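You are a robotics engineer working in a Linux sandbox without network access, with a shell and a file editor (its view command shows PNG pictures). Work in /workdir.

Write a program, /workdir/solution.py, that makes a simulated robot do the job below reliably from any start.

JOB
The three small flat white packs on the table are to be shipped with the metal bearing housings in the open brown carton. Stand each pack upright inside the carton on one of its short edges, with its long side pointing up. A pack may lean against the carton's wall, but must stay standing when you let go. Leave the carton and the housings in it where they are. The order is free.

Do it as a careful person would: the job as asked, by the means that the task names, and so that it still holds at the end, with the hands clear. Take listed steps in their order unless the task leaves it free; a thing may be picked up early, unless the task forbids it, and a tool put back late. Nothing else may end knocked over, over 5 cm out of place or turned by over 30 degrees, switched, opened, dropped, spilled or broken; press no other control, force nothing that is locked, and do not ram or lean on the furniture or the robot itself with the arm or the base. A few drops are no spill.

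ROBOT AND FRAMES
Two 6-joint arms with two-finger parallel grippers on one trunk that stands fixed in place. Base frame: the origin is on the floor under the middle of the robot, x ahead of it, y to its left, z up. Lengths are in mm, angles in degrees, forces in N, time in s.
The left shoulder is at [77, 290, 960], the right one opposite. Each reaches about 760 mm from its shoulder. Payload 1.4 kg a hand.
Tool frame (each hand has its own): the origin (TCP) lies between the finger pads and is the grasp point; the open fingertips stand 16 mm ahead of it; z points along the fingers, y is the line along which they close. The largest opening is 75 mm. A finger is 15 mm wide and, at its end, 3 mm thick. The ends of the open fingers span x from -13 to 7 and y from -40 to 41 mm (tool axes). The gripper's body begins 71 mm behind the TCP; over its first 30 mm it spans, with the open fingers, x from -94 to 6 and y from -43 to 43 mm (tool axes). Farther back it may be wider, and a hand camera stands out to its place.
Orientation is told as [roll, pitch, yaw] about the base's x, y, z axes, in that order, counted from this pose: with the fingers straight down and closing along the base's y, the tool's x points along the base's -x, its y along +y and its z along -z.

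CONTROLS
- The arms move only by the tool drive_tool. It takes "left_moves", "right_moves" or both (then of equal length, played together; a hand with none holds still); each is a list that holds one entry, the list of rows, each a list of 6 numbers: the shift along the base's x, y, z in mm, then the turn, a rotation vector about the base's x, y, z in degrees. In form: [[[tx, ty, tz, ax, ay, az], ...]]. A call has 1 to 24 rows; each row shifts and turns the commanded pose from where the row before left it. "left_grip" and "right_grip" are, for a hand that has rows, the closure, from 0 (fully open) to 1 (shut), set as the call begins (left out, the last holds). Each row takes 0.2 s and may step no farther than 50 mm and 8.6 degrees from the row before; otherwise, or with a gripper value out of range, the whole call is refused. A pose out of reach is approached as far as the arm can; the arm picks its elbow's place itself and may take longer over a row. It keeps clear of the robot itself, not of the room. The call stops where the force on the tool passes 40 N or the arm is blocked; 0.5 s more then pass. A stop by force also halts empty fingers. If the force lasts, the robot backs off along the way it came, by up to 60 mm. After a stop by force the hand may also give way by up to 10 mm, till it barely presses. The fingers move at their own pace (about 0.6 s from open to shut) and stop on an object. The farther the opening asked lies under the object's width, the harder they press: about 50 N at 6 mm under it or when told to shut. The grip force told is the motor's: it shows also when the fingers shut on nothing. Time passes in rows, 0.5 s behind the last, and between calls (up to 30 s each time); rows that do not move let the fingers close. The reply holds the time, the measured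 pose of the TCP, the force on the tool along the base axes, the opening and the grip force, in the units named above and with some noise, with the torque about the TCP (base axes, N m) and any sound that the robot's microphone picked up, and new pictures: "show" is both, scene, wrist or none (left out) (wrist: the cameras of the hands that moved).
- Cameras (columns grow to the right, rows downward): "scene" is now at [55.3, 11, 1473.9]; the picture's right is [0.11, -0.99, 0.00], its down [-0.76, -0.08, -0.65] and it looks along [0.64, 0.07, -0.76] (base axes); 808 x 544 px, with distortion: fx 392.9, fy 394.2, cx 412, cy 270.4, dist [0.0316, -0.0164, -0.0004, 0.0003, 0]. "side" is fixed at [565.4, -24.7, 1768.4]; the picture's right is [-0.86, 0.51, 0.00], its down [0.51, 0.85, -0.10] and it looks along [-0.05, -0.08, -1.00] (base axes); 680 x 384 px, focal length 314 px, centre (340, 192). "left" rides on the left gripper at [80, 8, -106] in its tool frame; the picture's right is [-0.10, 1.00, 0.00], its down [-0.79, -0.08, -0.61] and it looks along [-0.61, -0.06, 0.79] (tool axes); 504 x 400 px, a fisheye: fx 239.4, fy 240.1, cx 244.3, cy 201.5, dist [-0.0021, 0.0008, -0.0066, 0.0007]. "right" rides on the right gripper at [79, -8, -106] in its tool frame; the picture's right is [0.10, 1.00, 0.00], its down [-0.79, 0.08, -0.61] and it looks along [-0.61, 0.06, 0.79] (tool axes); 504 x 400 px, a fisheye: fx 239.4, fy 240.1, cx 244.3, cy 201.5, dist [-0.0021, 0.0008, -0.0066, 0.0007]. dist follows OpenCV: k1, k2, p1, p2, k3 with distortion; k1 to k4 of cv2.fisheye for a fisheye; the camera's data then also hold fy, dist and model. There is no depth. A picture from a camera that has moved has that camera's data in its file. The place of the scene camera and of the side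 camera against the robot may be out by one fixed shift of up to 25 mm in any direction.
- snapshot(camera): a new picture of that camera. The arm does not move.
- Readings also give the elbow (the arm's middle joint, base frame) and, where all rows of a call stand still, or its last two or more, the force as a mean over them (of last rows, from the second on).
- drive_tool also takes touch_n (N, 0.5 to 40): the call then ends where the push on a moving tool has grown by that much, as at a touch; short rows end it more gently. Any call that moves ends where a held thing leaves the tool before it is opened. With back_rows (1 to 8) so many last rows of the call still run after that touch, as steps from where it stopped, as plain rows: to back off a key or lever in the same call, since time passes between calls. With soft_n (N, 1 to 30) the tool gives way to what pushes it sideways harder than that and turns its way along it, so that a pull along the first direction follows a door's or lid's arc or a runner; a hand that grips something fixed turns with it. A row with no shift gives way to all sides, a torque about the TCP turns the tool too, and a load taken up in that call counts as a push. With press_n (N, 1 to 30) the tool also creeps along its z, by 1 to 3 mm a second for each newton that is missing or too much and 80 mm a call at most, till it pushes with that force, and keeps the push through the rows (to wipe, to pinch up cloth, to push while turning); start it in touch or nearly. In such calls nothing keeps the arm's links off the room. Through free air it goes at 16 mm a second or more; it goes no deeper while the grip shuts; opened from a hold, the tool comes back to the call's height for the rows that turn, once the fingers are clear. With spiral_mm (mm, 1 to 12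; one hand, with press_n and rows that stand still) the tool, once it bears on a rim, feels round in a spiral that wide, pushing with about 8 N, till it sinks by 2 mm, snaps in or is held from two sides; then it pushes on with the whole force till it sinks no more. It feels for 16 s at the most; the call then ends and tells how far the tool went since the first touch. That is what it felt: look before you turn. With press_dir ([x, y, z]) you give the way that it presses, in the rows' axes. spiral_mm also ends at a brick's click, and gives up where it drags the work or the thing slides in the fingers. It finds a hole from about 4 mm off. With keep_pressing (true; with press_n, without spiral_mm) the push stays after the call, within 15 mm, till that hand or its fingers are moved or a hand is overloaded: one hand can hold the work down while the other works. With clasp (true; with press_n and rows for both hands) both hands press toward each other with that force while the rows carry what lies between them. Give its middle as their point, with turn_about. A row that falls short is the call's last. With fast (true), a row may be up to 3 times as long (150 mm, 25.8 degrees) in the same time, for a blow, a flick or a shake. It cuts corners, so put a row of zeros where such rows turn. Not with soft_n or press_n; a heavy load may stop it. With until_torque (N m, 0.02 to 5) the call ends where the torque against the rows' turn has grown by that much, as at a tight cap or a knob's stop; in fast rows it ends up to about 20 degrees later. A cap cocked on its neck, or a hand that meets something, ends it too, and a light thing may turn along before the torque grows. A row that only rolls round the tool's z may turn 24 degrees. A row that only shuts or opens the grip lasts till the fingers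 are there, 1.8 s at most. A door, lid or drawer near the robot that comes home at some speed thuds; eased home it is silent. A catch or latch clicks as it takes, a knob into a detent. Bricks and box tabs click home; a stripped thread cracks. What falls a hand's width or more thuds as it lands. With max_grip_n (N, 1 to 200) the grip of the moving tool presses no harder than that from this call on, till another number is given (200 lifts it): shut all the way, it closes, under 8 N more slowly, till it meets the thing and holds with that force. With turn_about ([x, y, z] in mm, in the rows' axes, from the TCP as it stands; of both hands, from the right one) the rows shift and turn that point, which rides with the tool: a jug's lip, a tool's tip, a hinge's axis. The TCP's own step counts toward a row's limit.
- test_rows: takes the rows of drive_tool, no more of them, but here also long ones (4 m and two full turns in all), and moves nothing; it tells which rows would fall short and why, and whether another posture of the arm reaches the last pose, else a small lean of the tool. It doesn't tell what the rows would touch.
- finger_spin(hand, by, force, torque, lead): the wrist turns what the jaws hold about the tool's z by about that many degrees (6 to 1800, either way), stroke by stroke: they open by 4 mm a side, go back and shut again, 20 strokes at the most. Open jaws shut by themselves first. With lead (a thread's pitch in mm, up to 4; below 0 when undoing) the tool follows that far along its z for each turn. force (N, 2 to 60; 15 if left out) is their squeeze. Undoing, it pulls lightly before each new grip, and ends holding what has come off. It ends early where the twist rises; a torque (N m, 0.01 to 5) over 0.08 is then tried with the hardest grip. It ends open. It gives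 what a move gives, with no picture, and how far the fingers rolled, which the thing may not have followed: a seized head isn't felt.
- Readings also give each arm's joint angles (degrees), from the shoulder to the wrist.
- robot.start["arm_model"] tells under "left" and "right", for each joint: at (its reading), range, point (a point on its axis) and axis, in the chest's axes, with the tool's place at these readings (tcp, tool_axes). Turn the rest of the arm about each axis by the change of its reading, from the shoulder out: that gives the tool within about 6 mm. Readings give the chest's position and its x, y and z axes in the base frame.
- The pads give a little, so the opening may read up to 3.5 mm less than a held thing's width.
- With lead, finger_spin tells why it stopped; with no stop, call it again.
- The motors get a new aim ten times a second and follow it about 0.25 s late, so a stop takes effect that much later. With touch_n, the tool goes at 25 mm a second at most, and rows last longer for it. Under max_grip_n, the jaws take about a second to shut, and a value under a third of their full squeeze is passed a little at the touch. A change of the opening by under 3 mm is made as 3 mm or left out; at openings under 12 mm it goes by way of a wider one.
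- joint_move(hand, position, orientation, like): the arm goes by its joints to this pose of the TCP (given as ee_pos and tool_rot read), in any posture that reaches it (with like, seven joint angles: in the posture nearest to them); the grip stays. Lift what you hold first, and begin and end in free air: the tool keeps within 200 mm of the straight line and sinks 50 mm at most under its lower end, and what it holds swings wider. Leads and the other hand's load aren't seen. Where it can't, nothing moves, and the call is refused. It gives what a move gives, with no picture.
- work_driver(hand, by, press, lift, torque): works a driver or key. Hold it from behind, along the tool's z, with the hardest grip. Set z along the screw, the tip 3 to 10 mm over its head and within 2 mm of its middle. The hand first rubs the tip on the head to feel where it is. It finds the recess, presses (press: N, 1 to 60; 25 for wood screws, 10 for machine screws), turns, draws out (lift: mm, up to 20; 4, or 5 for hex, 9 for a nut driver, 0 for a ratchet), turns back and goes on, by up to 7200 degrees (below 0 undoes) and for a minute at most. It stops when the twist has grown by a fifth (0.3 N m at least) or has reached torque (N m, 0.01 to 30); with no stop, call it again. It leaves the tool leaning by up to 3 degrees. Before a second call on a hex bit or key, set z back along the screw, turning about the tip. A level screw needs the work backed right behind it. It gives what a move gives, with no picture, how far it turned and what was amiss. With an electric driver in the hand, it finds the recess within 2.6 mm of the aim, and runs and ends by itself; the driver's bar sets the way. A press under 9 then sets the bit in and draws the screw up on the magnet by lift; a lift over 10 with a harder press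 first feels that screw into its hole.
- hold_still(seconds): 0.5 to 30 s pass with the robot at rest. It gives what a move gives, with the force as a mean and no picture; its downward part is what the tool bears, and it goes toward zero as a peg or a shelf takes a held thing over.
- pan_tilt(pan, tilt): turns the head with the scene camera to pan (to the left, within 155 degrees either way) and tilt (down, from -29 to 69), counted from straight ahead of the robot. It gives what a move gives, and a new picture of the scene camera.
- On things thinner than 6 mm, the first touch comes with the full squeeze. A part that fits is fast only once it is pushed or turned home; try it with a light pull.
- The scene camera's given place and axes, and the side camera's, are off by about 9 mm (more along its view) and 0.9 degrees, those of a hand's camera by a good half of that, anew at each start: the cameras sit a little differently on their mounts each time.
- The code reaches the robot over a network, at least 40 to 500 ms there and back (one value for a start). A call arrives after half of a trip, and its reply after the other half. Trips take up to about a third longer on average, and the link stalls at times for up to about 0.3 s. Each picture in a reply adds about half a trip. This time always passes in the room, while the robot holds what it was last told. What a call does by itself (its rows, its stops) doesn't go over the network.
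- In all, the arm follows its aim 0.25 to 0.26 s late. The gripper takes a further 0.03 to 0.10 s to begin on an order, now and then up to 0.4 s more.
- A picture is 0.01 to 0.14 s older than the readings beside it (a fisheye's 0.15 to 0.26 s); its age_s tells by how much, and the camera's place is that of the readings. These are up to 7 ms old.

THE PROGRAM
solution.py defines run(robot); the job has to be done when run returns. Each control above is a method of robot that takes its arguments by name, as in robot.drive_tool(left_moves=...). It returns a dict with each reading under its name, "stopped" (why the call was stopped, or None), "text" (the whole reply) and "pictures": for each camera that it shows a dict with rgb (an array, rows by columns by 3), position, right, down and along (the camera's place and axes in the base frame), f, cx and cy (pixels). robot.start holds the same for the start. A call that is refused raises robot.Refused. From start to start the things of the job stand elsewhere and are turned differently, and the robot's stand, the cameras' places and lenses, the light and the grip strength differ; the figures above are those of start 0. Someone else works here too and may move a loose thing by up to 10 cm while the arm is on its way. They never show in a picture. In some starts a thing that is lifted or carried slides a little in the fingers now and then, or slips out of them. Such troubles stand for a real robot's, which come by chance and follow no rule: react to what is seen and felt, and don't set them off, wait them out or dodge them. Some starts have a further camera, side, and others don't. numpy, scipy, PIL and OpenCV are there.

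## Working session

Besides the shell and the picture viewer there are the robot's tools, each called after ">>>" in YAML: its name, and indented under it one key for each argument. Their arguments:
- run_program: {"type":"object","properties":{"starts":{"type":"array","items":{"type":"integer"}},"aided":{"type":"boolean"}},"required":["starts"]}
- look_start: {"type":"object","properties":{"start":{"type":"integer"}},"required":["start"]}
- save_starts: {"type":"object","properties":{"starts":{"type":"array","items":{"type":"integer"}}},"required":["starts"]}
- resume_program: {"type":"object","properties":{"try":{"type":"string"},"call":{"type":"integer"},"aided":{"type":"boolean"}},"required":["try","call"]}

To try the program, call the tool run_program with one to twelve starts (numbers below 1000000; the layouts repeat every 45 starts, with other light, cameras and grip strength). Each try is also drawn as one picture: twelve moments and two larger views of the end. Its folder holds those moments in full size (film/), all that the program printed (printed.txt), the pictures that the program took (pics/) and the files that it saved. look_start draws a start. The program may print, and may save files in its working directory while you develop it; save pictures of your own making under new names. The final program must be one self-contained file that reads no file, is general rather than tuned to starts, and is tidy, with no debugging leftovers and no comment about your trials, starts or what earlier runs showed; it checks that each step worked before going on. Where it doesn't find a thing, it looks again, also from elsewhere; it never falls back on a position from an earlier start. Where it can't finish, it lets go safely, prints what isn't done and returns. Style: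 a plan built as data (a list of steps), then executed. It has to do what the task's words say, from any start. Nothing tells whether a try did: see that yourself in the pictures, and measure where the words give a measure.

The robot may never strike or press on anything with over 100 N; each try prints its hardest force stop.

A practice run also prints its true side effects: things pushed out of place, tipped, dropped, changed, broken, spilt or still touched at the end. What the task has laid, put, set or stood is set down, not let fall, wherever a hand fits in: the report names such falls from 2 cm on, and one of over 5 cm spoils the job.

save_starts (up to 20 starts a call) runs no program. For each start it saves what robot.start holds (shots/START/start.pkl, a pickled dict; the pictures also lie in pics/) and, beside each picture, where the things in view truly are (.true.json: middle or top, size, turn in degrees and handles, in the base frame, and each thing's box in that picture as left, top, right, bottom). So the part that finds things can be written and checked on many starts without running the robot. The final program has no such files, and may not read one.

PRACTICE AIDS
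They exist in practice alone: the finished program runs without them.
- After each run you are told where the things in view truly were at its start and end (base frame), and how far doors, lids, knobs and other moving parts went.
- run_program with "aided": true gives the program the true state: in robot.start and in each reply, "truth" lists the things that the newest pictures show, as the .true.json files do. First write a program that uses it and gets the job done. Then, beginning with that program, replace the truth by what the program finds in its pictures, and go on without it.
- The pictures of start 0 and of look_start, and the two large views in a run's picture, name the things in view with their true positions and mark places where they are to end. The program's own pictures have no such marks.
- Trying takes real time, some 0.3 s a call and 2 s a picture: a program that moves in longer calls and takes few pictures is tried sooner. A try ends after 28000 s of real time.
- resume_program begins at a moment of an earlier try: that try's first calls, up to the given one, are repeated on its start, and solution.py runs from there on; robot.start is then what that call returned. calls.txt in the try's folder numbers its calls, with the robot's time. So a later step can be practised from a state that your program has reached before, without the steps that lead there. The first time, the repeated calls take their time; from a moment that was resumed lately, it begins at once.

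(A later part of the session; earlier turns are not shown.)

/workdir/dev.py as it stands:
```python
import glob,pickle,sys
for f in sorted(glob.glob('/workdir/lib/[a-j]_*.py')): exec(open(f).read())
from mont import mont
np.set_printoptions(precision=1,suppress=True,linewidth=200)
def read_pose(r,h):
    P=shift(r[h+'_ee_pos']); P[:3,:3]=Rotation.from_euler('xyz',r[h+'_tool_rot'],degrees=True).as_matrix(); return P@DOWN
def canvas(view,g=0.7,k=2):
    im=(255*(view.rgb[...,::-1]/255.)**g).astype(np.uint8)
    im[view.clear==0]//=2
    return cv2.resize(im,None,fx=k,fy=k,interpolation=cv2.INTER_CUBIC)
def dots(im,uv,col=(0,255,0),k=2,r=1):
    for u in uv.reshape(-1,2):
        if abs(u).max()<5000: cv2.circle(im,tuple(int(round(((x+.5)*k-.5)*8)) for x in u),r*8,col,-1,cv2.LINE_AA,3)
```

```bash
cd /workdir && cat lib/h_plan.py
```

```text
# ----------------------------------------------------------------------------- choosing the moves

PINCH = np.array([-27.0, 0.0, 4.0])      # where the pads take a pack, in its own frame; x runs on to its foot
HEEL, TOE = shift([35, 0, -8]), shift([35, 0, 8])
FINGERTIP = shift([7, 0, 16])
LET_GO = 59.0                            # the opening at which a pack is let go in the carton
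OVER_RIM = RIM - FLOOR + 17


def held_at(swing):
    """A held pack's pose in the tool's frame, with its foot swung that far off the tool's z, away from the camera."""
    return PAD @ turn(Y, -90 - swing) @ shift(-PINCH)


def swing_of(held):
    return math.degrees(math.atan2(-held[0, 0], held[2, 0]))


def put(tool, part, target):
    """The tool, shifted so that a part that it carries lies at the target."""
    return shift(place(target) - place(tool @ part)) @ tool


def wall_frame(carton, wall, along):
    """A place at the inner foot of one of the four walls; x points into the carton."""
    depth = np.where(wall % 2, CARTON[1], CARTON[0]) / 2 - WALL
    return carton @ turn(Z, 90 * wall) @ shift(vector(-depth, along, FLOOR - TABLE))


def sift(options, hand, way, *needs):
    """Keeps the options whose way is in reach and meets each need: stages, opening, blocks and least room."""
    way = np.array(way)
    spare = reach(hand, way).min(0)
    keep = spare > 3.5
    for stages, opening, blocks, least in needs:
        keep[keep] = room(way[stages][:, keep], opening, blocks).min(0) > least
    options = options[keep]
    options.cost = options.cost + np.maximum(14 - spare[keep], 0) ** 2 / 16
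    return options


ALL = np.s_[:]


def grip_way(pack, o):
    """From hovering to the grip across the pack's width, near one end."""
    tool = pack @ turn(Z, o.end) @ shift(PINCH) @ turn(X, o.lean) @ turn(Y, -o.tilt) @ DOWN @ inv(PAD)
    return [shift(up * Z) @ tool @ shift(-back * Z) for up, back in ((50, 45), (18, 40), (10, 18), (0, 0))]


def grips(options, hand, pack_of, blocks, tilts, leans=(0,)):
    """The options with a grip added. The more the tool is tilted, the less the pack has to swing later."""
    o = options.times(end=(0, 180), tilt=tilts, lean=leans)
    o.cost = o.cost + ((44 - o.tilt) / 8) ** 2 + abs(o.lean) / 2
    way = grip_way(pack_of(o), o)
    return sift(o, hand, way + [shift(30 * Z) @ way[-1]], (np.s_[:1], 75, blocks, 16), (np.s_[1:], 75, blocks, 7))


def plan_grip(hand, pack, blocks):
    return grips(choices(), hand, lambda o: pack, blocks, np.arange(0, 49, 4), (-4, 0, 4)).cheapest()


def drag_way(hand, pack, move, o):
    """From hovering to the shut fingers' tips on the pack, along the move and up again."""
    tool = turn(Z, bearing(hand, pack) + o.aside) @ turn(Y, -o.tilt) @ turn(Z, o.roll) @ DOWN
    return [put(tool, FINGERTIP, shift(share * move + (PACK[2] / 2 + up) * Z) @ pack)
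            for share, up in ((0, 45), (0, 0), (0.33, 0), (0.67, 0), (1, 0), (1, 45))]


def plan_drag(hand, pack, blocks, table):
    """A move that draws the pack to where the hand can grip it, and a way to press on it meanwhile."""
    def move_of(o):
        return place(turn(Z, o.toward) @ shift(vector(o.length, 0, 0)))

    o = choices(length=np.arange(20, 241, 15), toward=np.arange(0, 360, 15))
    o.cost = 7 + o.length / 30
    sweep = np.array([shift(share * move_of(o)) @ pack for share in np.linspace(0.15, 1, 7)])
    least = min(pack_room(pack, blocks), 14)
    o = o[(pack_room(sweep, blocks).min(0) > least - 1) & (table.margin(sweep[-1]) > min(table.margin(pack), 45) - 1)]
    o = grips(o, hand, lambda o: shift(move_of(o)) @ pack, blocks, (8, 18, 28, 36, 44))
    for target in o.cheapest_of(o.length * 360 + o.toward).in_order()[:25]:
        for presser in (hand, OTHER[hand]):
            press = choices(aside=(-30, -15, 0, 15, 30), tilt=np.arange(4, 59, 6), roll=(-90, -60, -30, 0, 30, 60, 90))
            press = press[press.tilt <= 36 + abs(press.roll) / 4]
            press.cost = (press.tilt / 20) ** 2 + abs(press.roll) / 60 + abs(press.aside) / 30
            press = sift(press, presser, drag_way(presser, pack, move_of(target), press), (ALL, 0, blocks, 14))
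            if len(press):
                return types.SimpleNamespace(cost=target.cost, move=move_of(target), hand=presser,
                                             press=press.cheapest())
    return None


def plan_handover(giver, tilt, taker, blocks, table):
    """A place on the table at which one hand can lay a pack down and a hand can grip it well."""
    def pack_of(o):
        return on_table(o.x, o.y, o.yaw, PACK[2] / 2)

    o = choices(x=np.arange(280, 700, 30), y=np.arange(-600, 601, 30), yaw=np.arange(0, 360, 15))
    o = o[table.margin(pack_of(o)) > 60]
    o = o[pack_room(pack_of(o), blocks) > 25]
    o = sift(o, giver, grip_way(pack_of(o), types.SimpleNamespace(end=0, lean=0, tilt=tilt)), (ALL, 75, blocks, 16))
    o.cost = o.cost + np.maximum(100 - table.margin(pack_of(o)), 0) / 20
    best = grips(o, taker, pack_of, blocks, (28, 36, 44)).cheapest()
    return best and types.SimpleNamespace(cost=best.cost, pack=pack_of(best))


def pivot_way(carton, held, swing, o):
    """Leads the pack's foot against the outside of a wall, till the pack has turned to `swing` between the pads.

    The foot rises a little all the while, so that the wall never pushes along the pack."""
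    frame = wall_frame(carton, o.wall, o.along) @ shift([-WALL, 0, RIM - FLOOR]) @ turn(X, o.tip)
    way = []
    for share, clear, depth in ((0, 28, 20), (0, 10, 42), (0, 0, 42), (0.25, 0, 36), (0.5, 0, 31), (0.75, 0, 27),
                                (1, 0, 25), (1, 14, 20), (1, 22, -20)):
        tilt = (1 - share) * o.tilt + share * (o.extra - swing)
        part = swung(held, share * (swing_of(held) - swing)) @ TOE
        way.append(put(frame @ turn(Y, -tilt) @ DOWN, part, frame @ shift([-clear, 0, -depth])))
    return way


def plan_pivot(hand, carton, held, swing, blocks):
    o = choices(wall=range(4), along=np.arange(-72, 73, 24), tip=np.arange(-48, 49, 12), tilt=np.arange(-24, 61, 8),
                extra=(0, 12, 24))
    rise = swing_of(held) + o.tilt
    o.cost = (np.maximum(rise - 40, 0) / 10) ** 2 + (o.tip / 24) ** 2 + o.extra / 10 + abs(o.along) / 72
    o = o[((o.wall % 2 == 1) | (abs(o.along) < 30)) & (rise < 78) & (rise >= o.extra) & (o.extra - swing < 62)]
    o = o[reach(hand, pivot_way(carton, held, swing, o)[-1]) > 3.5]
    way = pivot_way(carton, held, swing, o)
    o.cost = o.cost + abs(joints(hand, way[0])[0][..., 5]) / 60
    others = blocks + [TABLE_BLOCK]
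    o = sift(o, hand, way, (np.s_[::2], 50, [carton_block(carton)], 7), (np.s_[::4], 50, others, 20))
    return o[pack_room(np.array(pivot_way(carton, held, swing, o))[:2] @ held, others).min(0) > 12].cheapest()


def slot_swing(o):
    """The swing at which the pack leans off the wall by `sway` while the tool leans toward it by `lean`."""
    return -o.lean - o.sway


def slot_pose(hand, carton, o, held, off, up):
    """The tool, with the pack's heel `off` from the wall and its lowest corner `up` over the floor."""
    frame, tip, rise = wall_frame(carton, o.wall, o.along), np.radians(o.tip), up - o.drop
    outward = np.cross(unit(place(frame) - shoulder(hand)), Z)
    tool = turn(outward, o.arch * rise / (OVER_RIM - o.drop)) @ frame @ turn(X, o.tip) @ turn(Y, -o.lean) @ DOWN
    side = -PACK[1] / 2 * np.sign(tip) * (1 - np.cos(tip)) - o.slope * rise * np.tan(tip)
    return put(tool, held @ HEEL, frame @ shift(vector(off, side, up + PACK[1] / 2 * abs(np.sin(tip)))))


def slot_way(hand, carton, o, held):
    """Over the rim, down with the foot along the wall into the gap beside the housings, off the wall, and out."""
    stages = ((o.inward, OVER_RIM), (0.7 * o.inward, 100), (0.4 * o.inward, 75), (3, 52), (-4, 34),
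              (-4, np.maximum(o.drop, 11)), (0, o.drop))
    way = [slot_pose(hand, carton, o, held, off, up) for off, up in stages]
    return way + [way[-1] @ shift(-35 * Z)]


def standing_pose(carton, o):
    return wall_frame(carton, o.wall, o.along) @ shift([12, 0, PACK[0] / 2]) @ turn(Y, 90)


def find_slots(hand, carton):
    """For each place along the walls, the gentlest way for the hand to stand a pack there."""
    walls = [Block(carton_middle(carton), CARTON / 2 + [20, 20, 0], 0.0, WALL + 20)]
    o = choices(wall=range(4), along=np.arange(-72, 73, 6), tip=np.arange(-30, 31, 6), lean=np.arange(-4, 37, 4),
                sway=(11, 15, 19, 23), drop=(0, 9, 16, 28))
    o.cost = (o.tip / 10) ** 2 + (o.lean / 20) ** 2 + ((o.sway - 11) / 3) ** 2 + (o.drop / 7) ** 2
    o = o[(o.wall % 2 == 1) | (abs(o.along) < 40)].times(arch=(0,), slope=(0,))
    o = o[reach(hand, slot_pose(hand, carton, o, held_at(slot_swing(o)), 0, o.drop)) > 3.5]
    o = o.cheapest_of(o.wall * 1000 + o.along, 300)
    held = held_at(slot_swing(o))
    way = [slot_pose(hand, carton, o, held, off, up) for off, up in ((0, o.drop), (-4, np.maximum(o.drop, 11)))]
    o = sift(o, hand, way, (np.s_[:1], LET_GO, walls, 3.5), (np.s_[1:], 50, walls, 2))
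    o = o.cheapest_of(o.wall * 1000 + o.along, 12).times(arch=(0, 10, 20, 30, 40), slope=(0, 0.5, 1), inward=(14, 28))
    o.cost = o.cost + o.arch / 40 + o.inward / 100
    o = o[reach(hand, np.array(slot_way(hand, carton, o, held_at(slot_swing(o))))).min(0) > 3.5]
    o = o.cheapest_of(o.wall * 1000 + o.along, 60)
    held = held_at(slot_swing(o))
    way = np.array(slot_way(hand, carton, o, held))
    clear = np.minimum(room(way[[1, 2, 3, 4]], 50, walls).min(0) + 2, pack_room(way[:3] @ held, walls).min(0))
    o.cost = o.cost + np.maximum(10 - clear, 0) / 4
    o = o[clear > 4]
    return o.cheapest_of(o.wall * 1000 + o.along).times(hand=(hand,))


def slot_gap(carton, slots, housings):
    """The width of the free floor along the wall at each slot, as far as the housings have been seen."""
    width = np.full(len(slots), 20.0)
    frames = inv(wall_frame(np.eye(4), slots.wall, slots.along))
    for x, y in housings:
        corners = carry(frames, box_corners(HOUSING / 2) + [x, y, 0])
        beside = (corners[..., 1].min(-1) < PACK[1] / 2 + 2) & (corners[..., 1].max(-1) > -PACK[1] / 2 - 2)
        width = np.where(beside, np.minimum(width, corners[..., 0].min(-1)), width)
    return width


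def slots_fit(carton, slots, packs):
    """Which slots stay open beside each of the standing packs."""
    held = held_at(slot_swing(slots))
    ways = np.array([slot_way(hand, carton, slots, held) for hand in SIDE])
    way = np.where((slots.hand == "left")[:, None, None], *ways)
    carried = np.concatenate([way[[3, 6]] @ held, [standing_pose(carton, slots)]])
    return np.array([(room(way[6], LET_GO, [pack_block(pack)]) > 7) & (room(way[3], 50, [pack_block(pack)]) > 7)
                     & (pack_room(carried, [pack_block(pack)]).min(0) > 8) for pack in packs]).reshape(-1, len(slots))


def assign(carton, slots, orders):
    """The best of the orders, with a slot for each of its packs.

    An order lists, for each pack, what it costs either hand to get hold of it."""
    fits = slots_fit(carton, slots, standing_pose(carton, slots))
    best = (np.inf, None, [])
    for name, costs in orders.items():
        picks = np.ix_(*[np.arange(len(slots))] * len(costs))
        total = sum((slots.cost + (1.2 - 0.1 * n) * np.where(slots.hand == "left", *cost))[i]
                    for n, (cost, i) in enumerate(zip(costs, picks)))
        total = total + sum(300.0 * ~fits[i, j] for i, j in itertools.combinations(picks, 2))
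        if total.size and total.min() < best[0]:
            best = (total.min(), name, [slots[[i]].cheapest() for i in np.unravel_index(total.argmin(), total.shape)])
    return best[1:]


def plan_view(arm, carton, points, blocks, away_from=()):
    """A tool pose well above the things from which the camera sees most of the points, from near."""
    middle = shift([*np.mean(points, axis=0)[:2], TABLE])
    o = choices(out=np.arange(-210, 61, 30), aside=(-60, -30, 0, 30, 60), up=(250, 290, 330, 370), tilt=range(0, 49, 12),
                lean=(-16, 0, 16), roll=(-90, -45, 0, 45, 90))
    frame = middle @ turn(Z, bearing(arm.hand, middle))
    tools = put(frame @ turn(Y, -o.tilt) @ turn(X, o.lean) @ turn(Z, o.roll) @ DOWN, arm.mount(),
                frame @ shift(vector(o.out, o.aside, o.up)))
    o.tool, o.cost = tools, o.up / 100 + abs(o.roll) / 180 + abs(o.lean) / 32 + np.hypot(o.out, o.aside) / 200
    o = sift(o[tools[:, 2, 3] > RIM + 45], arm.hand, [tools[tools[:, 2, 3] > RIM + 45]], (ALL, 75, blocks, 45))
    o.cost = o.cost - 20 * shows(arm.view, o.tool @ arm.mount(), carton, points).mean(-1)
    for pose in away_from:
        o.cost = o.cost + np.maximum(70 - distance(o.tool, pose), 0) / 5
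    return o.cheapest().tool


LIFTS = np.array([[0, -lift, 0.6 * lift, 0.2 * lift, 0, 0] for lift in (0, 5, 11, 20)])


def plan_travel(arm, goal, blocks):
    """Poses on the way to a goal in free air. The arm lifts at either end, as far as it takes to keep well clear."""
    start, end = arm.angles(arm.tool()), arm.angles(goal)
    best = (np.inf, None)
    for first, last in itertools.product(LIFTS, LIFTS):
        corners = [start, start + first, end + last, end]
        way = tool_pose(arm.hand, np.concatenate([np.linspace(a, b, count, endpoint=False) for a, b, count in
                                                  zip(corners, corners[1:], (5, 24, 5))] + [[end]]))
        clear = room(way, arm.opening, blocks)
        if arm.held is not None:
            clear = np.minimum(clear, pack_room(way @ arm.held, blocks))
        tightness = np.maximum(36 - (clear[1:] + clear[:-1]) / 2, 0) ** 3 / 400
        cost = (distance(way[1:], way[:-1]) + 1) @ (1 + tightness) + 1000 * (reach(arm.hand, way[1:]).min() < 1)
        if cost < best[0]:
            best = (cost, [way[i] for i, lift in ((5, first), (29, last)) if lift.any()] + [goal])
    return best[1]
```

```bash
cd /workdir && cat lib/i_job.py lib/j_run.py
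```

```text
# ----------------------------------------------------------------------------- the steps of the job

PACKS = 3
GRIP_FORCE = 5.0                         # light enough for a pack to turn between the pads
HOME = {hand: shift([250, 450 * side, 1000]) @ DOWN for hand, side in SIDE.items()}


class Job:
    """What is known of the table, and the steps that work on it. A step raises Trouble unless it has worked."""

    def __init__(self, robot):
        self.belief = Belief()
        self.head = Head(robot, self.belief)
        self.arms = {hand: Arm(robot, hand, self.belief) for hand in SIDE}
        self.lying = {}                  # poses of the packs on the table, by number
        self.standing = []               # poses of the packs in the carton, in its frame
        self.housings = []
        self.bad_slots = []              # where a pack would not go down, in the carton's frame
        self.mistakes = []               # what looked like a pack from afar, and not from near
        self.rolls = []
        self.table = None

    @property
    def carton(self):
        return carton_pose(self.belief)

    def beside_carton(self, *but):
        packs = [pack_block(pack) for number, pack in self.lying.items() if number not in but]
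        return packs + [Block(on_table(*middle, 0, 24), 24 * Z, radius) for middle, radius in self.rolls]

    def blocks(self, *but):
        return self.beside_carton(*but) + ([] if self.table is None else [carton_block(self.carton)])

    def holding(self):
        return sum(arm.held is not None for arm in self.arms.values())

    @staticmethod
    def can_lay(arm):
        return arm.held is not None and swing_of(arm.held) > 15

    def hide_carton(self, view):
        view.hide(carry(carton_middle(self.carton), filled(box_corners(CARTON / 2))), 2)

    # ---- moving about

    def travel(self, arm, goal):
        arm.swing(*plan_travel(arm, goal, self.blocks() + [TABLE_BLOCK]), pace=1.0 if arm.held is None else 0.7)
        arm.way_out = []
        if arm.settle(goal, within=6) > 20:
            raise Trouble(f"the {arm.hand} hand did not get where it should")

    def back_out(self, arm):
        way, arm.way_out = arm.way_out, []
        if way:
            arm.glide(*way)

    def park(self, hand):
        arm = self.arms[hand]
        self.back_out(arm)
        if distance(arm.tool(), HOME[hand]) > 60:
            self.travel(arm, HOME[hand])

    def use(self, hand):
        self.park(OTHER[hand])
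        return self.arms[hand]

    # ---- looking

    def survey(self):
        """Finds the carton, the packs and what else is on the table, with the head turned several ways if need be."""
        for hand in SIDE:
            self.park(hand)
        wanted = PACKS - len(self.standing) - self.holding()
        cards, view = [], None
        for gaze in ((), (0, 55), (-25, 52), (25, 52), (0, 42)):
            picture = self.head.look(*gaze)
            if not self.place_carton(picture):
                continue
            view = picture
            self.hide_carton(view)
            for card in find_cards(view):
                if within_reach(place(card)) and all(distance(card, other) > 35 for other in cards + self.mistakes):
                    cards.append(card)
            if len(cards) >= wanted:
                break
        if view is None:
            raise Trouble("the carton is not to be seen")
        self.lying = dict(enumerate(sorted(cards, key=lambda card: distance(card, self.carton) > 450)[:wanted]))
        self.rolls = find_rolls(view)
        things = np.vstack([carry(self.carton, box_corners(CARTON / 2))] + [place(p) for p in self.lying.values()])
        self.table = self.table or Table(view, things)

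    def place_carton(self, view):
        if "carton" in self.belief.slots and see_carton(self.head, view):
            return True
        carton = find_carton(view)
        if carton is None:
            return False
        known = heading(self.carton) if "carton" in self.belief.slots else 0.0
        self.belief.start("carton", [*place(carton)[:2], known + (heading(carton) - known + 90) % 180 - 90], [30, 30, 5])
        see_carton(self.head, view, 14)
        return True

    def orient(self, hand):
        """Learns how far the arm is from its readings, by measuring the carton from several places."""
        arm = self.use(hand)
        if arm.oriented:
            return
        arm.open_to(75)
        outline = carry(carton_middle(self.carton), filled(box_corners(CARTON / 2)[1::2], 3))
        seen, tried = 0, []
        while seen < 2 and len(tried) < 5:
            arm.look()
            tried.append(plan_view(arm, self.carton, outline, [carton_block(shift(25 * Z) @ self.carton)], tried))
            self.travel(arm, tried[-1])
            seen += see_carton(arm, arm.look(), 25 if seen else 70) > 0
        if not seen:
            raise Trouble(f"the {hand} hand's camera does not find the carton")
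        arm.oriented = True
        floor = vector(*np.mgrid[-95:96:19, -55:56:22].reshape(2, -1), PLATE)
        for middle in find_housings(self.look_into_carton(arm, carry(self.carton, floor), tried), self.carton):
            if all(np.linalg.norm(middle - other) > 20 for other in self.housings):
                self.housings.append(middle)

    def look_into_carton(self, arm, points, away_from=()):
        self.travel(arm, plan_view(arm, self.carton, points, self.blocks(), away_from))
        view = arm.look()
        see_carton(arm, view) or see_carton(arm, view, 20)
        return view

    def sight_pack(self, arm, number, radius):
        """Measures a lying pack from the hand's camera; it has to be within `radius` of where it is expected."""
        view = arm.look()
        self.hide_carton(view)
        if not see_pack(arm, view, radius):
            raise Trouble("the pack is not where it was")
        self.lying[number] = pack_pose(self.belief)
        return self.lying[number]

    def approach(self, arm, number, hover):
        """Goes to a pose over a pack, and measures the pack and, if need be, the fingertips."""
        self.travel(arm, hover)
        self.belief.start("pack", [*place(self.lying[number])[:2], heading(self.lying[number])], [12, 12, 6])
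        pack = self.sight_pack(arm, number, 45)
        arm.knows_tips = arm.knows_tips or see_fingertips(arm)
        return pack

    def sight_held(self, arm, swings=(0,)):
        """Measures the pack in the fingers, and the carton."""
        view = arm.look()
        held, share = max((see_held(arm, view, swung(arm.held, swing)) for swing in swings), key=lambda f: f[1])
        if share > 0.6 and swing_of(held) < 28:
            arm.held = held
        view.hide(carry(arm.tool() @ arm.held, box_corners(PACK / 2)))
        return share > 0.6, see_carton(arm, view) or see_carton(arm, view, 20)

    # ---- handling

    def drag(self, hand, number):
        """Draws a pack over the table to where the hand can grip it."""
        plan = plan_drag(hand, self.lying[number], self.blocks(number), self.table)
        if not plan:
            raise Trouble("there is no way to draw the pack nearer")
        self.orient(plan.hand)
        arm = self.use(plan.hand)
        arm.open_to(75)
        goal = place(self.lying[number]) + plan.move
        hover = drag_way(arm.hand, self.lying[number], plan.move, plan.press)[0]
        pack = self.approach(arm, number, hover)
        arm.open_to(0)
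        for up in (22, 3):
            way = drag_way(arm.hand, pack, goal - place(pack), plan.press)
            arm.way_out = [way[0]]
            arm.glide(shift(up * Z) @ way[1])
            arm.settle(shift(up * Z) @ way[1], 2)
        arm.drive([shift(-10 * Z) @ arm.aim], pace=0.1)
        start, pressing = arm.tool(), arm.aim
        arm.way_out = [way[-1]]
        arm.drive([shift(place(way[4]) - place(way[1])) @ pressing], pace=0.14)
        self.lying[number] = shift((place(arm.tool()) - place(start)) * [1, 1, 0]) @ pack
        self.back_out(arm)
        arm.open_to(75)
        self.belief.start("pack", [*place(self.lying[number])[:2], heading(pack)], [12, 12, 6])
        self.sight_pack(arm, number, 45)

    def grip(self, hand, number):
        """Takes a pack across its width, near one end, and lifts it."""
        self.orient(hand)
        arm = self.use(hand)
        arm.open_to(75)
        for attempt in range(3):
            plan = plan_grip(hand, self.lying[number], self.blocks(number))
            if not plan:
                raise Trouble("there is no way to grip the pack")
            hover = grip_way(self.lying[number], plan)[0]
            if attempt and row_share(step_between(arm.tool(), hover)) < 1.5:
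                break
            self.approach(arm, number, hover)
        arm.way_out = [hover]
        for stage in (1, 2):
            pose = grip_way(self.lying[number], plan)[stage]
            arm.glide(pose)
            arm.settle(pose, 3)
            self.sight_pack(arm, number, 20)
        pack = self.lying[number]
        pose = grip_way(pack, plan)[-1]
        arm.glide(shift(1.5 * Z) @ pose, pace=0.25)
        arm.settle(pose)
        arm.drive([], rest=8, grip=1, max_grip_n=GRIP_FORCE)
        if abs(arm.opening - PACK[1]) > 4:
            arm.open_to(75)
            raise Trouble("the fingers missed the pack")
        held = inv(arm.tool()) @ pack @ turn(Z, plan.end)
        arm.held = put(held_at(swing_of(held)), np.eye(4), shift(place(held) * [1, 0, 1]))
        del self.lying[number]
        arm.way_out = [shift(30 * Z) @ pose]
        self.back_out(arm)

    def hand_over(self, giver, taker, number):
        """Lays the held pack down where the other hand can grip it."""
        arm = self.use(giver)
        tilt = min(90 - swing_of(arm.held), 48)
        plan = plan_handover(giver, tilt, taker, self.blocks(), self.table)
        if not plan:
            raise Trouble("there is no place to hand the pack over")
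        way = grip_way(plan.pack, types.SimpleNamespace(end=0, lean=0, tilt=tilt))
        pose = plan.pack @ inv(swung(arm.held, swing_of(arm.held) + tilt - 90))
        self.travel(arm, shift(35 * Z) @ pose)
        arm.way_out = way[2::-1]
        arm.glide(shift(3 * Z) @ pose, pace=0.25)
        arm.settle(pose, 2)
        arm.held = None
        arm.open_to(75)
        self.lying[number] = plan.pack
        self.back_out(arm)

    def pivot(self, hand, swing):
        """Turns the held pack between the pads, against the carton's outside, till it hangs as the slot needs."""
        arm = self.use(hand)
        for _ in range(3):
            if swing_of(arm.held) < swing + 2:
                return
            plan = plan_pivot(hand, self.carton, arm.held, swing - 2, self.beside_carton())
            if not plan:
                raise Trouble("there is no place to turn the pack upright")
            self.travel(arm, pivot_way(self.carton, arm.held, swing - 2, plan)[0])
            self.sight_held(arm)
            way = pivot_way(self.carton, arm.held, swing - 2, plan)
            arm.way_out = way[-2:]
            for poses in (way[1:3], way[3:5], way[5:7]):
                arm.glide(*poses, pace=0.4)
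                arm.settle(poses[-1], 2 if poses[-1] is way[6] else 3)
            arm.held = swung(arm.held, swing_of(arm.held) - swing + 2)
            self.back_out(arm)
            self.sight_held(arm, (0, -10, 10))
        raise Trouble("the pack does not turn between the pads")

    def lower(self, hand, slot):
        """Lets the pack down along the wall into the gap beside the housings, and lets go."""
        arm = self.use(hand)
        self.travel(arm, slot_way(hand, self.carton, slot, arm.held)[0])
        self.sight_held(arm, (0, -10, 10))
        way = slot_way(hand, self.carton, slot, arm.held)
        arm.way_out = way[2::-1]
        arm.glide(*way[1:4], pace=0.4)
        arm.settle(way[3], 2)
        view = arm.look()
        view.hide(carry(arm.tool() @ arm.held, box_corners(PACK / 2)))
        see_carton(arm, view)
        way = slot_way(hand, self.carton, slot, swung(arm.held, min(swing_of(arm.held) - slot_swing(slot), 0)))
        for pose in way[4:7]:
            arm.glide(pose, pace=0.2)
            arm.settle(pose, 1.5, 2)
        arm.held = None
        arm.open_to(LET_GO)
        arm.way_out = [way[7], way[1], way[0]]
        self.standing.append(standing_pose(np.eye(4), slot))
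        self.back_out(arm)

    def check(self, hand):
        arm = self.use(hand)
        arm.open_to(75)
        arm.look()
        pose = self.carton @ self.standing[-1]
        self.look_into_carton(arm, carry(pose, card_edges(8)[0]))


# ----------------------------------------------------------------------------- the plan

Step = collections.namedtuple("Step", "what action arguments")
HANDOVER, NO_WAY = 22.0, 100.0           # costs
IN_HAND = PACKS                          # the number of a pack that is held while the plan is made


def grip_step(job, hand, number):
    return Step(f"grip the pack with the {hand} hand", job.grip, (hand, number))


def handover_steps(job, giver, taker, number):
    return [Step(f"lay the pack down for the {taker} hand", job.hand_over, (giver, taker, number)),
            grip_step(job, taker, number)]


def routes(job, number, gone):
    """For each hand, what it costs to get a pack well into it once the packs `gone` are away, and the steps."""
    found = {}
    for hand, arm in job.arms.items():
        if number == IN_HAND:
            found[hand] = (NO_WAY if arm.held is None else 0.0, [])
            if arm.held is not None and not plan_pivot(hand, job.carton, arm.held, -20, job.beside_carton()):
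                found[hand] = (HANDOVER, handover_steps(job, hand, hand, number)) if job.can_lay(arm) else (0.0, [])
            continue
        pack, blocks = job.lying[number], job.blocks(number, *gone)
        grip = plan_grip(hand, pack, blocks)
        found[hand] = (grip.cost if grip else NO_WAY, [grip_step(job, hand, number)])
        drag = found[hand][0] > 9 and plan_drag(hand, pack, blocks, job.table)
        if drag and drag.cost < found[hand][0]:
            found[hand] = (drag.cost, [Step("draw the pack nearer", job.drag, (hand, number))] + found[hand][1])
    for hand, other in OTHER.items():
        cost, steps = found[other]
        if cost + HANDOVER < found[hand][0] and (number != IN_HAND or job.can_lay(job.arms[other])):
            found[hand] = (cost + HANDOVER, steps + handover_steps(job, other, hand, number))
    return found


def open_slots(job):
    """The places at which either hand can still stand a pack; tight ones cost more."""
    carton = job.carton
    left, right = (vars(find_slots(hand, carton)) for hand in SIDE)
    slots = Choices(**{name: np.concatenate([left[name], right[name]]) for name in left})
    slots.cost = slots.cost + (20 - slot_gap(carton, slots, job.housings)) ** 2 + 2 * (slots.wall % 2 == 0)
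    for wall, along in job.bad_slots:
        slots.cost = slots.cost + 30 * ((slots.wall == wall) & (abs(slots.along - along) < 40))
    return slots[slots_fit(carton, slots, [carton @ pack for pack in job.standing]).all(0)]


def plan_packs(job):
    """The steps that stand the packs which are left, in the order and at the places that are easiest."""
    route = functools.cache(lambda number, gone: routes(job, number, gone))
    first = (IN_HAND,) * job.holding()
    orders = {order: [route(number, frozenset(order[:n])) for n, number in enumerate(order)]
              for order in (first + rest for rest in itertools.permutations(job.lying))}
    order, slots = assign(job.carton, open_slots(job),
                          {order: [[way[hand][0] for hand in SIDE] for way in ways] for order, ways in orders.items()})
    if not order:
        raise Trouble("there is no place left in the carton that a hand can reach")
    plan = []
    for way, slot in zip(orders[order], slots):
        hand = str(slot.hand)
        plan += way[hand][1] + [Step("turn the pack upright", job.pivot, (hand, slot_swing(slot))),
                                Step("stand the pack in the carton", job.lower, (hand, slot)),
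                                Step("check that the pack stands", job.check, (hand,))]
    return plan


def execute(plan):
    for step in plan:
        print(step.what)
        step.action(*step.arguments)


def run(robot):
    job = Job(robot)
    execute([Step("survey the table", job.survey, ())] + [Step("orient", job.orient, (hand,)) for hand in SIDE])
    for _ in range(4):
        try:
            execute([Step("survey the table", job.survey, ())])
            if not job.lying and not job.holding():
                break
            execute(plan_packs(job))
        except Trouble as trouble:
            print("trouble:", trouble)
    for hand in SIDE:
        job.park(hand)
```

```bash
cd /workdir && ls runs/016* && grep -v 'allow a turn' runs/016_start17/log.txt | cut -c1-230 | sed -n 75,215p
```

```text
calls.txt
film
film.png
log.pkl
log.txt
pics
printed.txt
solution.py
    lower #105 t161.1 n2 off [-0.3  1.7 -0.9] F [-0.2  0.8 -2.4] w 49.8 est(c) [ 42.1 -39.3  80. ]
  [23] carton 0.00 () [358.4 -34.1  15.6] TRUE(c) [ 58.8 -41.6  76. ] yaw 99 tilt 117
    lower #109 t165.3 n2 off [-0.  -0.1 -2. ] F [-2.3 -1.2 -1.6] w 49.8 est(c) [ 41.8 -66.7  73.6]
    lower #112 t169.1 n2 off [ 1.2 -0.   7.4] F [-3.4 -0.5  6.3] w 49.8 est(c) [ 43.5 -67.4  60.3]
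    lower #115 t172.7 n2 off [ 1.9 -2.2 13.1] F [-3.8 -3.   8.6] w 49.8 est(c) [ 43.5 -65.7  55.1]
#117 t177.0 check that the pack stands right
  [24] carton 0.00 () [358.4 -34.1  15.6] TRUE(c) [ 59.1 -60.8  38. ] yaw 99 tilt 90
  [24] carton 0.00 (20,) [358.4 -34.1  15.6] TRUE(c) [ 59.1 -60.8  38. ] yaw 99 tilt 90
#121 t182.7 grip the pack with the right hand right 2
  [25] pack 1.00 [377.3 124.9  20.8] est(c) [ 61.  148.4   8. ] TRUE(c) [ 49.9 139.4   8. ] yaw 15 tilt 0
    grip #127 t189.9 n3 off [-1.6 -1.4 28.7] F [-0.7 -3.9  1.8] w 74.8
  [26] pack 1.00 [376.7 124.8  20.8] est(c) [ 60.4 148.6   8. ] TRUE(c) [ 49.9 139.4   8. ] yaw 15 tilt 0
    grip #132 t194.1 n3 off [-15.5  -5.7  52.4] F [-0.4 -2.2  2.6] w 74.8
  [27] pack 1.00 [376.6 124.6  20.8] est(c) [ 60.3 148.4   8. ] TRUE(c) [ 49.9 139.4   8. ] yaw 15 tilt 0
    grip #137 t199.3 n3 off [-0.1  7.6  3.7] F [-2.9  3.1  1.4] w 74.5
#139 t204.5 turn the pack upright right -11
   plan_pivot {'cost': 0.5, 'wall': 0.0, 'along': 0.0, 'tip': 0.0, 'tilt': -16.0, 'extra': 0.0}
  [28] held 0.96 swing 46->44.5 pinch [-23.7  -2.6   5.4] est(c) [-166.4    4.4  114.8]
  [28] carton 0.00 () [358.3 -34.5  15.6] TRUE(c) [-82.3 110.4 111. ] yaw -17 tilt 61
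  [28] carton 0.00 (20,) [358.3 -34.5  15.6] TRUE(c) [-82.3 110.4 111. ] yaw -17 tilt 61
    pivot #146 t215.5 n3 off [ 0.   0.4 -3.4] F [ 0.7  2.  -2.3] w 50.8 est(c) [-136.5    0.5   92.8]
    pivot #149 t220.0 n2 off [-1.5  1.6 -1.7] F [-1.4 -0.4 -0.8] w 50.8 est(c) [-118.3    2.3  114.8]
    pivot #153 t225.6 n3 off [-2.3  3.1 -1.8] F [-0.7 -0.2 -2.9] w 50.5 est(c) [-98.9   4.2 127.5]
  [29] held 0.31 swing -13->-15.9 pinch [-24.7   0.9   5.7] est(c) [-147.4   -7.5  161.6]
  [29] held 0.38 swing -3->8.6 pinch [-27.2   1.8   8.7] est(c) [-138.7   -9.   157.5]
  [29] held 0.36 swing -23->-17.4 pinch [-24.9   1.    4.4] est(c) [-146.7   -7.6  161.5]
  [29] carton 0.00 () [358.3 -34.5  15.6] TRUE(c) [-75.9  96.6 153. ] yaw 178 tilt 92
  [29] carton 0.00 (20,) [358.3 -34.5  15.6] TRUE(c) [-75.9  96.6 153. ] yaw 178 tilt 92
#155 t227.1 stand the pack in the carton right {'cost': 0.3, 'wall': 1.0, 'along': 30.0, 'tip': 0.0, 'lean': 0.0, 'sway': 11.0, 'drop': 0.0, 'arch': 0.0, 'slope': 0.0, 'inward': 28.0, 'hand': 'right'}
  [30] held 0.47 swing -13->-23.8 pinch [-22.5   0.2   9.4] est(c) [-30.4 -34.4 161.4]
  [30] held 0.47 swing -3->-10.8 pinch [-22.2   0.9   8.3] est(c) [-29.4 -29.  157.9]
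  [30] held 0.54 swing -23->-27.1 pinch [-22.3  -0.2   7.8] est(c) [-30.6 -33.8 161.8]
  [30] carton 0.00 () [358.3 -34.5  15.6] TRUE(c) [ 19.9  26.5 148. ] yaw -115 tilt 106
  [30] carton 0.00 (20,) [358.3 -34.5  15.6] TRUE(c) [ 19.9  26.5 148. ] yaw -115 tilt 106
    lower #162 t239.7 n3 off [ 0.2 -1.2 -3. ] F [ 1.6  0.1 -2.1] w 50.0 est(c) [-30.1 -51.7  84.3]
  [31] carton 0.00 () [358.3 -34.5  15.6] TRUE(c) [ 9.8  1.9 77. ] yaw -117 tilt 104
    lower #166 t244.1 n2 off [ 1.5  1.7 -1.3] F [-1.4  1.3  3.7] w 49.8 est(c) [-27.8 -57.9  68.9]
    lower #169 t247.9 n2 off [2.7 4.6 0.9] F [-0.1  2.3  7.9] w 49.8 est(c) [-25.7 -54.9  47.9]
    lower #172 t251.5 n2 off [ 2.7  2.5 11.2] F [-0.5 -3.1 15.4] w 49.8 est(c) [-26.1 -53.3  47.3]
#174 t255.2 check that the pack stands right
    travel #180 t264.1 n3 off [-11.1 -10.8 -39.1] F [ 0.2 -0.5  0.1] w 74.8
trouble: the right hand did not get where it should
#180 t264.1 survey the table
    travel #184 t270.6 n3 off [ -7.6  -8.7 -30.5] F [ 3.  -1.5  0.6] w 74.8
trouble: the right hand did not get where it should
#184 t270.6 survey the table
  [32] carton 0.00 () [358.3 -34.5  15.6]
  [32] carton 0.87 (14,) [ 341.1 -107.7   41.5]
```

```bash
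cd /workdir && grep -v 'allow a turn' runs/016_start17/log.txt | cut -c1-230 | sed -n 1,76p; cat sl.py
```

```text
#0 t0 survey the table
  [0] carton 0.82 (14,) [362.3 -41.1  16. ]
#2 t2.5 orient left
  [1] carton 0.92 (70,) [358.7 -27.4  16. ]
  [2] carton 0.98 (25,) [362.  -28.4  15.9]
  [3] carton 0.90 () [361.  -26.7  15.9]
  housings [(-69, -26), (-66, 30), (0, 29), (6, -28), (66, -28), (67, 32)]
#10 t13.8 orient right
  [4] carton 0.00 (70,) [361.  -26.7  15.9]
  [5] carton 0.90 (70,) [357.  -29.   15.6]
  [6] carton 0.97 (25,) [355.4 -31.5  15.5]
  [7] carton 0.94 () [357.5 -31.2  15.7]
  housings [(-69, -24), (-65, 31), (-2, 31), (4, -26), (66, -27), (67, 34)]
#22 t34.0 survey the table
  [8] carton 0.80 () [357.7 -31.5  15.7]
#24 t39.2 grip the pack with the left hand left 0
  [9] pack 1.00 [474.5 164.1 162.7] est(c) [165.5 156.4   8. ] TRUE(c) [173.9 154.9   8. ] yaw -33 tilt 0
  tips True [-3.5  0.5  7.6 -0.2  0.1  0.2]
    grip #31 t51.0 n0 off [-0.1 -0.9 -0.1] F [-3.6  0.2  1.7] w 74.8
  [10] pack 1.00 [478.2 165.7 162.7] est(c) [168.  158.9   8. ] TRUE(c) [173.9 154.9   8. ] yaw -33 tilt 0
    grip #33 t52.8 n0 off [-0.8 -1.1  0.2] F [-2.3  1.   1.7] w 74.8
  [11] pack 1.00 [478.3 165.7 162.8] est(c) [168.3 158.6   8. ] TRUE(c) [173.9 154.9   8. ] yaw -33 tilt 0
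    grip #37 t57.1 n2 off [0.7 0.4 0.3] F [ 1.7  0.  -1. ] w 74.8
#39 t62.7 turn the pack upright left -15
   plan_pivot {'cost': 0.6, 'wall': 3.0, 'along': 0.0, 'tip': 0.0, 'tilt': -8.0, 'extra': 0.0}
  [12] held 0.98 swing 50->47.1 pinch [-26.2   0.4   6.1] est(c) [ -0.3 132.7 110.2]
  [12] carton 0.74 () [357.2 -32.8  15.8] TRUE(c) [  3.4 127.6 105. ] yaw -90 tilt 51
    pivot #42 t69.8 n0 off [-0.8  0.7 -1.1] F [-1.8  3.2 -1.1] w 49.5 est(c) [ -0.6 102.1  89.7]
    pivot #45 t74.5 n2 off [-1.8  1.8  1.2] F [ 0.8 -1.4 -1.1] w 49.8 est(c) [ -1.5  80.8 119. ]
    pivot #48 t78.8 n2 off [ 0.5 -0.   1.8] F [ 4.4 -3.  -0.6] w 49.8 est(c) [  0.7  53.1 135.4]
  [13] held 0.89 swing -17->-15.4 pinch [-29.9  -0.3   8.3] est(c) [ -0.2 106.6 162.7]
  [13] held 0.90 swing -7->-15.2 pinch [-29.7  -0.3   8.5] est(c) [ -0.2 106.7 162.9]
  [13] held 0.89 swing -27->-15.6 pinch [-30.   -0.3   8. ] est(c) [ -0.2 106.4 162.6]
  [13] carton 0.75 () [357.2 -32.6  15.8] TRUE(c) [ -1.9 103.1 160. ] yaw -100 tilt 89
#50 t80.3 stand the pack in the carton left {'cost': 0.3, 'wall': 3.0, 'along': -12.0, 'tip': 0.0, 'lean': 4.0, 'sway': 11.0, 'drop': 0.0, 'arch': 0.0, 'slope': 0.0, 'inward': 28.0, 'hand': 'left'}
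  [14] held 0.92 swing -15->-11.6 pinch [-31.7  -0.5   8.5] est(c) [ -9.9  22.8 159.5]
  [14] held 0.92 swing -5->-11.4 pinch [-31.6  -0.5   8.7] est(c) [ -9.9  22.9 159.6]
  [14] held 0.64 swing -25->-25.2 pinch [-34.   -0.2   5.6] est(c) [-10.1  27.7 160.1]
  [14] carton 0.00 () [357.2 -32.6  15.8] TRUE(c) [-11.9  19.3 156. ] yaw 89 tilt 98
  [14] carton 0.71 (20,) [358.6 -34.1  15.7] TRUE(c) [-11.9  19.3 156. ] yaw 89 tilt 98
    lower #55 t87.6 n2 off [ 0.7 -0.4  0.8] F [-3.1  3.1 -0.8] w 49.5 est(c) [-11.5  52.7  89.4]
  [15] carton 0.75 () [358.5 -34.3  15.7] TRUE(c) [-11.7  50.6  85. ] yaw 89 tilt 98
    lower #59 t91.6 n2 off [-0.6 -1.7  0.6] F [ 0.9 -2.7 -2.3] w 49.5 est(c) [-12.8  58.7  71.2]
    lower #60 t93.4 n0 off [ 0.6  0.2 -0.4] F [-0.5  0.5  0.5] w 49.5 est(c) [-11.3  60.4  47.2]
    lower #63 t97.0 n2 off [-0.4 -1.3  4.6] F [ 1.7 -2.3  5.1] w 49.5 est(c) [-12.8  55.   41.2]
#65 t101.3 check that the pack stands left
  [16] carton 0.87 () [358.9 -34.7  15.7] TRUE(c) [-11.7  61.1  38. ] yaw -82 tilt 90
#69 t105.6 grip the pack with the right hand right 1
  [17] pack 1.00 [ 427.  -252.9  172.6] est(c) [   6.6 -228.6    8. ] TRUE(c) [  12.7 -228.7    8. ] yaw 157 tilt 0
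  tips True [ 3.  -4.3  3.  -0.2  0.2  0.2]
    grip #77 t118.3 n0 off [-1.   0.7  0.1] F [ 0.8 -0.4  1.9] w 74.8
  [18] pack 1.00 [ 426.3 -252.3  172.6] est(c) [   6.9 -228.2    8. ] TRUE(c) [  12.7 -228.7    8. ] yaw 157 tilt 0
    grip #79 t120.1 n0 off [ 0.7 -0.1 -0.3] F [-3.3  0.2  2.3] w 74.8
  [19] pack 1.00 [ 426.3 -253.   172.3] est(c) [   6.8 -229.1    8. ] TRUE(c) [  12.7 -228.7    8. ] yaw 157 tilt 0
    grip #84 t125.4 n3 off [-1.9 -1.2 -1.4] F [-1.2  1.2 -2.6] w 74.8
#86 t130.7 turn the pack upright right -11
   plan_pivot {'cost': 0.5, 'wall': 0.0, 'along': 0.0, 'tip': 0.0, 'tilt': -16.0, 'extra': 0.0}
  [20] held 1.00 swing 46->44.4 pinch [-28.   -0.    3.1] est(c) [-163.9   -1.4  116.7]
  [20] carton 0.00 () [358.4 -34.1  15.6] TRUE(c) [-142.3  -42.6  114. ] yaw -173 tilt 60
  [20] carton 0.00 (20,) [358.4 -34.1  15.6] TRUE(c) [-142.3  -42.6  114. ] yaw -173 tilt 60
    pivot #91 t139.7 n2 off [-1.2  1.1  0.1] F [ 0.1  0.  -0.5] w 49.8 est(c) [-137.6    1.4   96.2]
    pivot #94 t144.0 n2 off [-2.4 -1.6  0.2] F [-3.4 -2.5 -2.2] w 49.8 est(c) [-118.6   -1.1  118.2]
    pivot #98 t149.4 n3 off [-4.5 -3.2 -0.8] F [-1.   0.7 -1.8] w 49.8 est(c) [-100.    -2.1  131.2]
  [21] held 0.47 swing -13->-14.9 pinch [-29.4   0.9   5.3] est(c) [-144.8   -2.9  165.1]
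  [21] held 0.46 swing -3->-13.7 pinch [-28.9   1.2   6. ] est(c) [-144.9   -3.1  165.5]
  [21] held 0.54 swing -23->-25.5 pinch [-28.2  -0.2   7.9] est(c) [-152.4   -1.6  168.5]
  [21] carton 0.00 () [358.4 -34.1  15.6] TRUE(c) [-136.2  -42.5  166. ] yaw 13 tilt 107
  [21] carton 0.00 (20,) [358.4 -34.1  15.6] TRUE(c) [-136.2  -42.5  166. ] yaw 13 tilt 107
#100 t150.9 stand the pack in the carton right {'cost': 0.3, 'wall': 1.0, 'along': -42.0, 'tip': 0.0, 'lean': 0.0, 'sway': 11.0, 'drop': 0.0, 'arch': 0.0, 'slope': 0.0, 'inward': 28.0, 'hand': 'right'}
  [22] held 0.47 swing -13->-9.7 pinch [-29.8   0.9   5. ] est(c) [ 42.9 -23.8 159.4]
  [22] held 0.50 swing -3->-8.1 pinch [-29.2   0.9   5.6] est(c) [ 42.9 -23.5 159.7]
  [22] held 0.74 swing -23->-30.5 pinch [-28.9  -0.    7.6] est(c) [ 41.4 -35.  166.8]
  [22] carton 0.00 () [358.4 -34.1  15.6] TRUE(c) [ 56.8 -41.3 164. ] yaw 99 tilt 121
  [22] carton 0.00 (20,) [358.4 -34.1  15.6] TRUE(c) [ 56.8 -41.3 164. ] yaw 99 tilt 121
    lower #105 t161.1 n2 off [-0.3  1.7 -0.9] F [-0.2  0.8 -2.4] w 49.8 est(c) [ 42.1 -39.3  80. ]
  [23] carton 0.00 () [358.4 -34.1  15.6] TRUE(c) [ 58.8 -41.6  76. ] yaw 99 tilt 117
from dev import *
L=pickle.load(open(sys.argv[1]+'/log.pkl','rb')); idx=[int(i) for i in sys.argv[4:]] or range(len(L)); ims=[]
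for i in idx:
    l=L[i]; v=View(l['pic']); v.pose=l['cam']; im=canvas(v)
    if l.get('carton') is not None: dots(im,v.project(carry(carton_middle(l['carton']),carton_outline(v,l['carton'],10)[0])),r=2)
    if l.get('held') is not None: dots(im,v.project(carry(l['tool']@l['held'],card_edges(6)[0])),(0,0,255),r=2)
    elif l.get('pack') is not None: dots(im,v.project(carry(l['pack'],card_edges(6)[0])),(255,0,255),r=2)
    ims.append(im[:600,100:900] if v.fisheye else im)
mont(ims,'v/a.png',int(sys.argv[2]),float(sys.argv[3]),[f"{i} {L[i]['tag']}" for i in idx])
```

View /workdir/runs/016_start17/film.png

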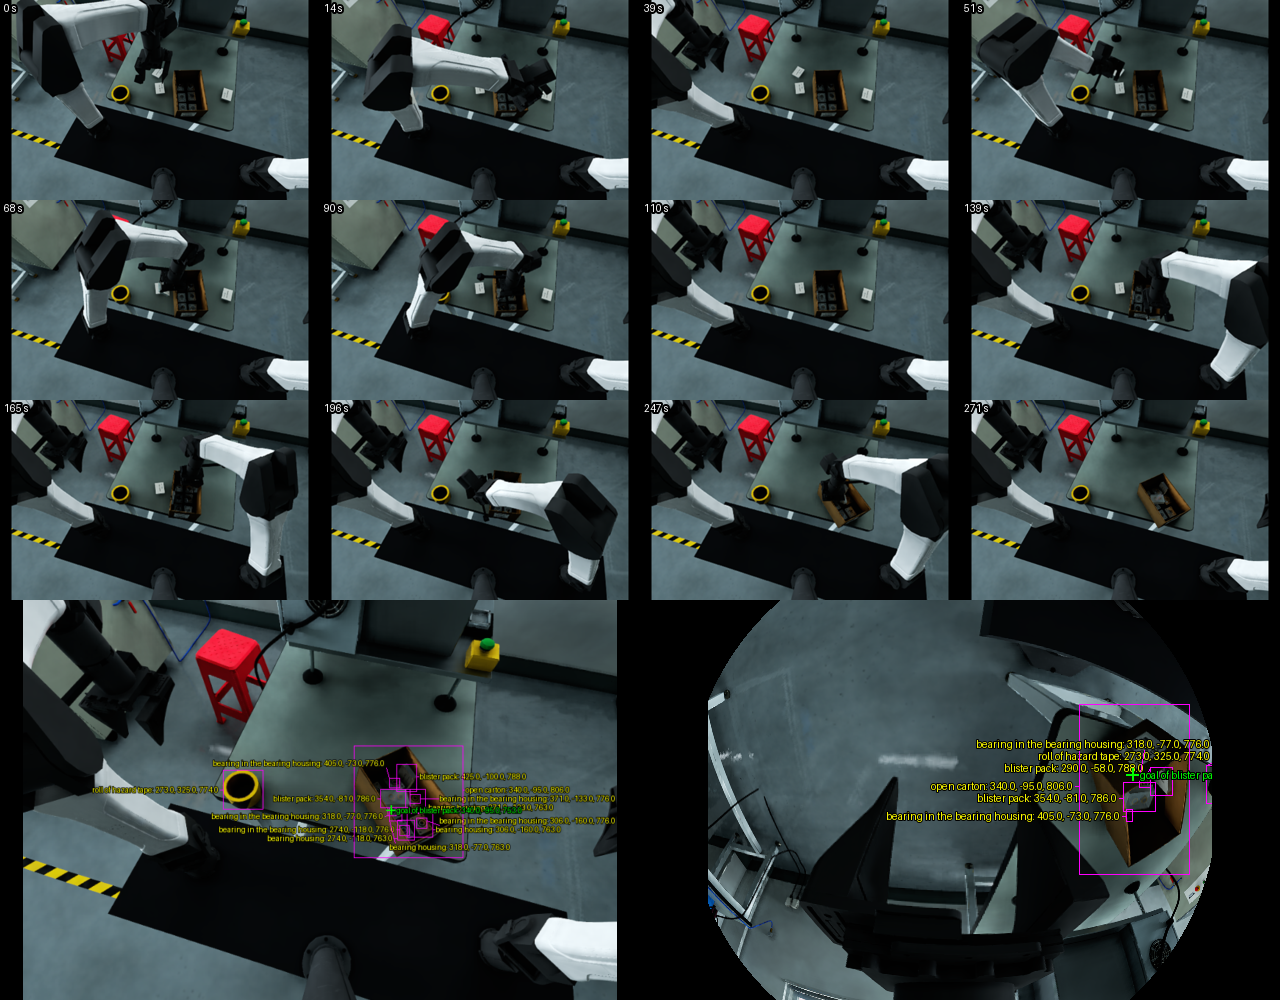

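```bash
cd /workdir && python sl.py runs/016_start17 3 0.55 19 20 21 22 23 24 25 28 29 && grep -n 'TEXT' runs/016_start17/log.txt | grep -v 'allow a turn' | head; grep -n 'TEXT' runs/016_start17/log.txt | head -3; sed -n 84,92p runs/016_start17/calls.txt | cut -c1-300
```

```text
2:    TEXT 1 left joints allow a turn about the tool's z of: [80.0, -160.0]
5:    TEXT 4 left joints allow a turn about the tool's z of: [120.0, -120.0]
7:    TEXT 7 left joints allow a turn about the tool's z of: [110.0, -130.0]
84 125.4 s drive_tool
85 129.4 s drive_tool
86 130.7 s drive_tool
87 135.4 s drive_tool
88 135.6 s snapshot
89 137.4 s drive_tool
90 138.6 s drive_tool
91 139.7 s drive_tool
92 141.7 s drive_tool
```

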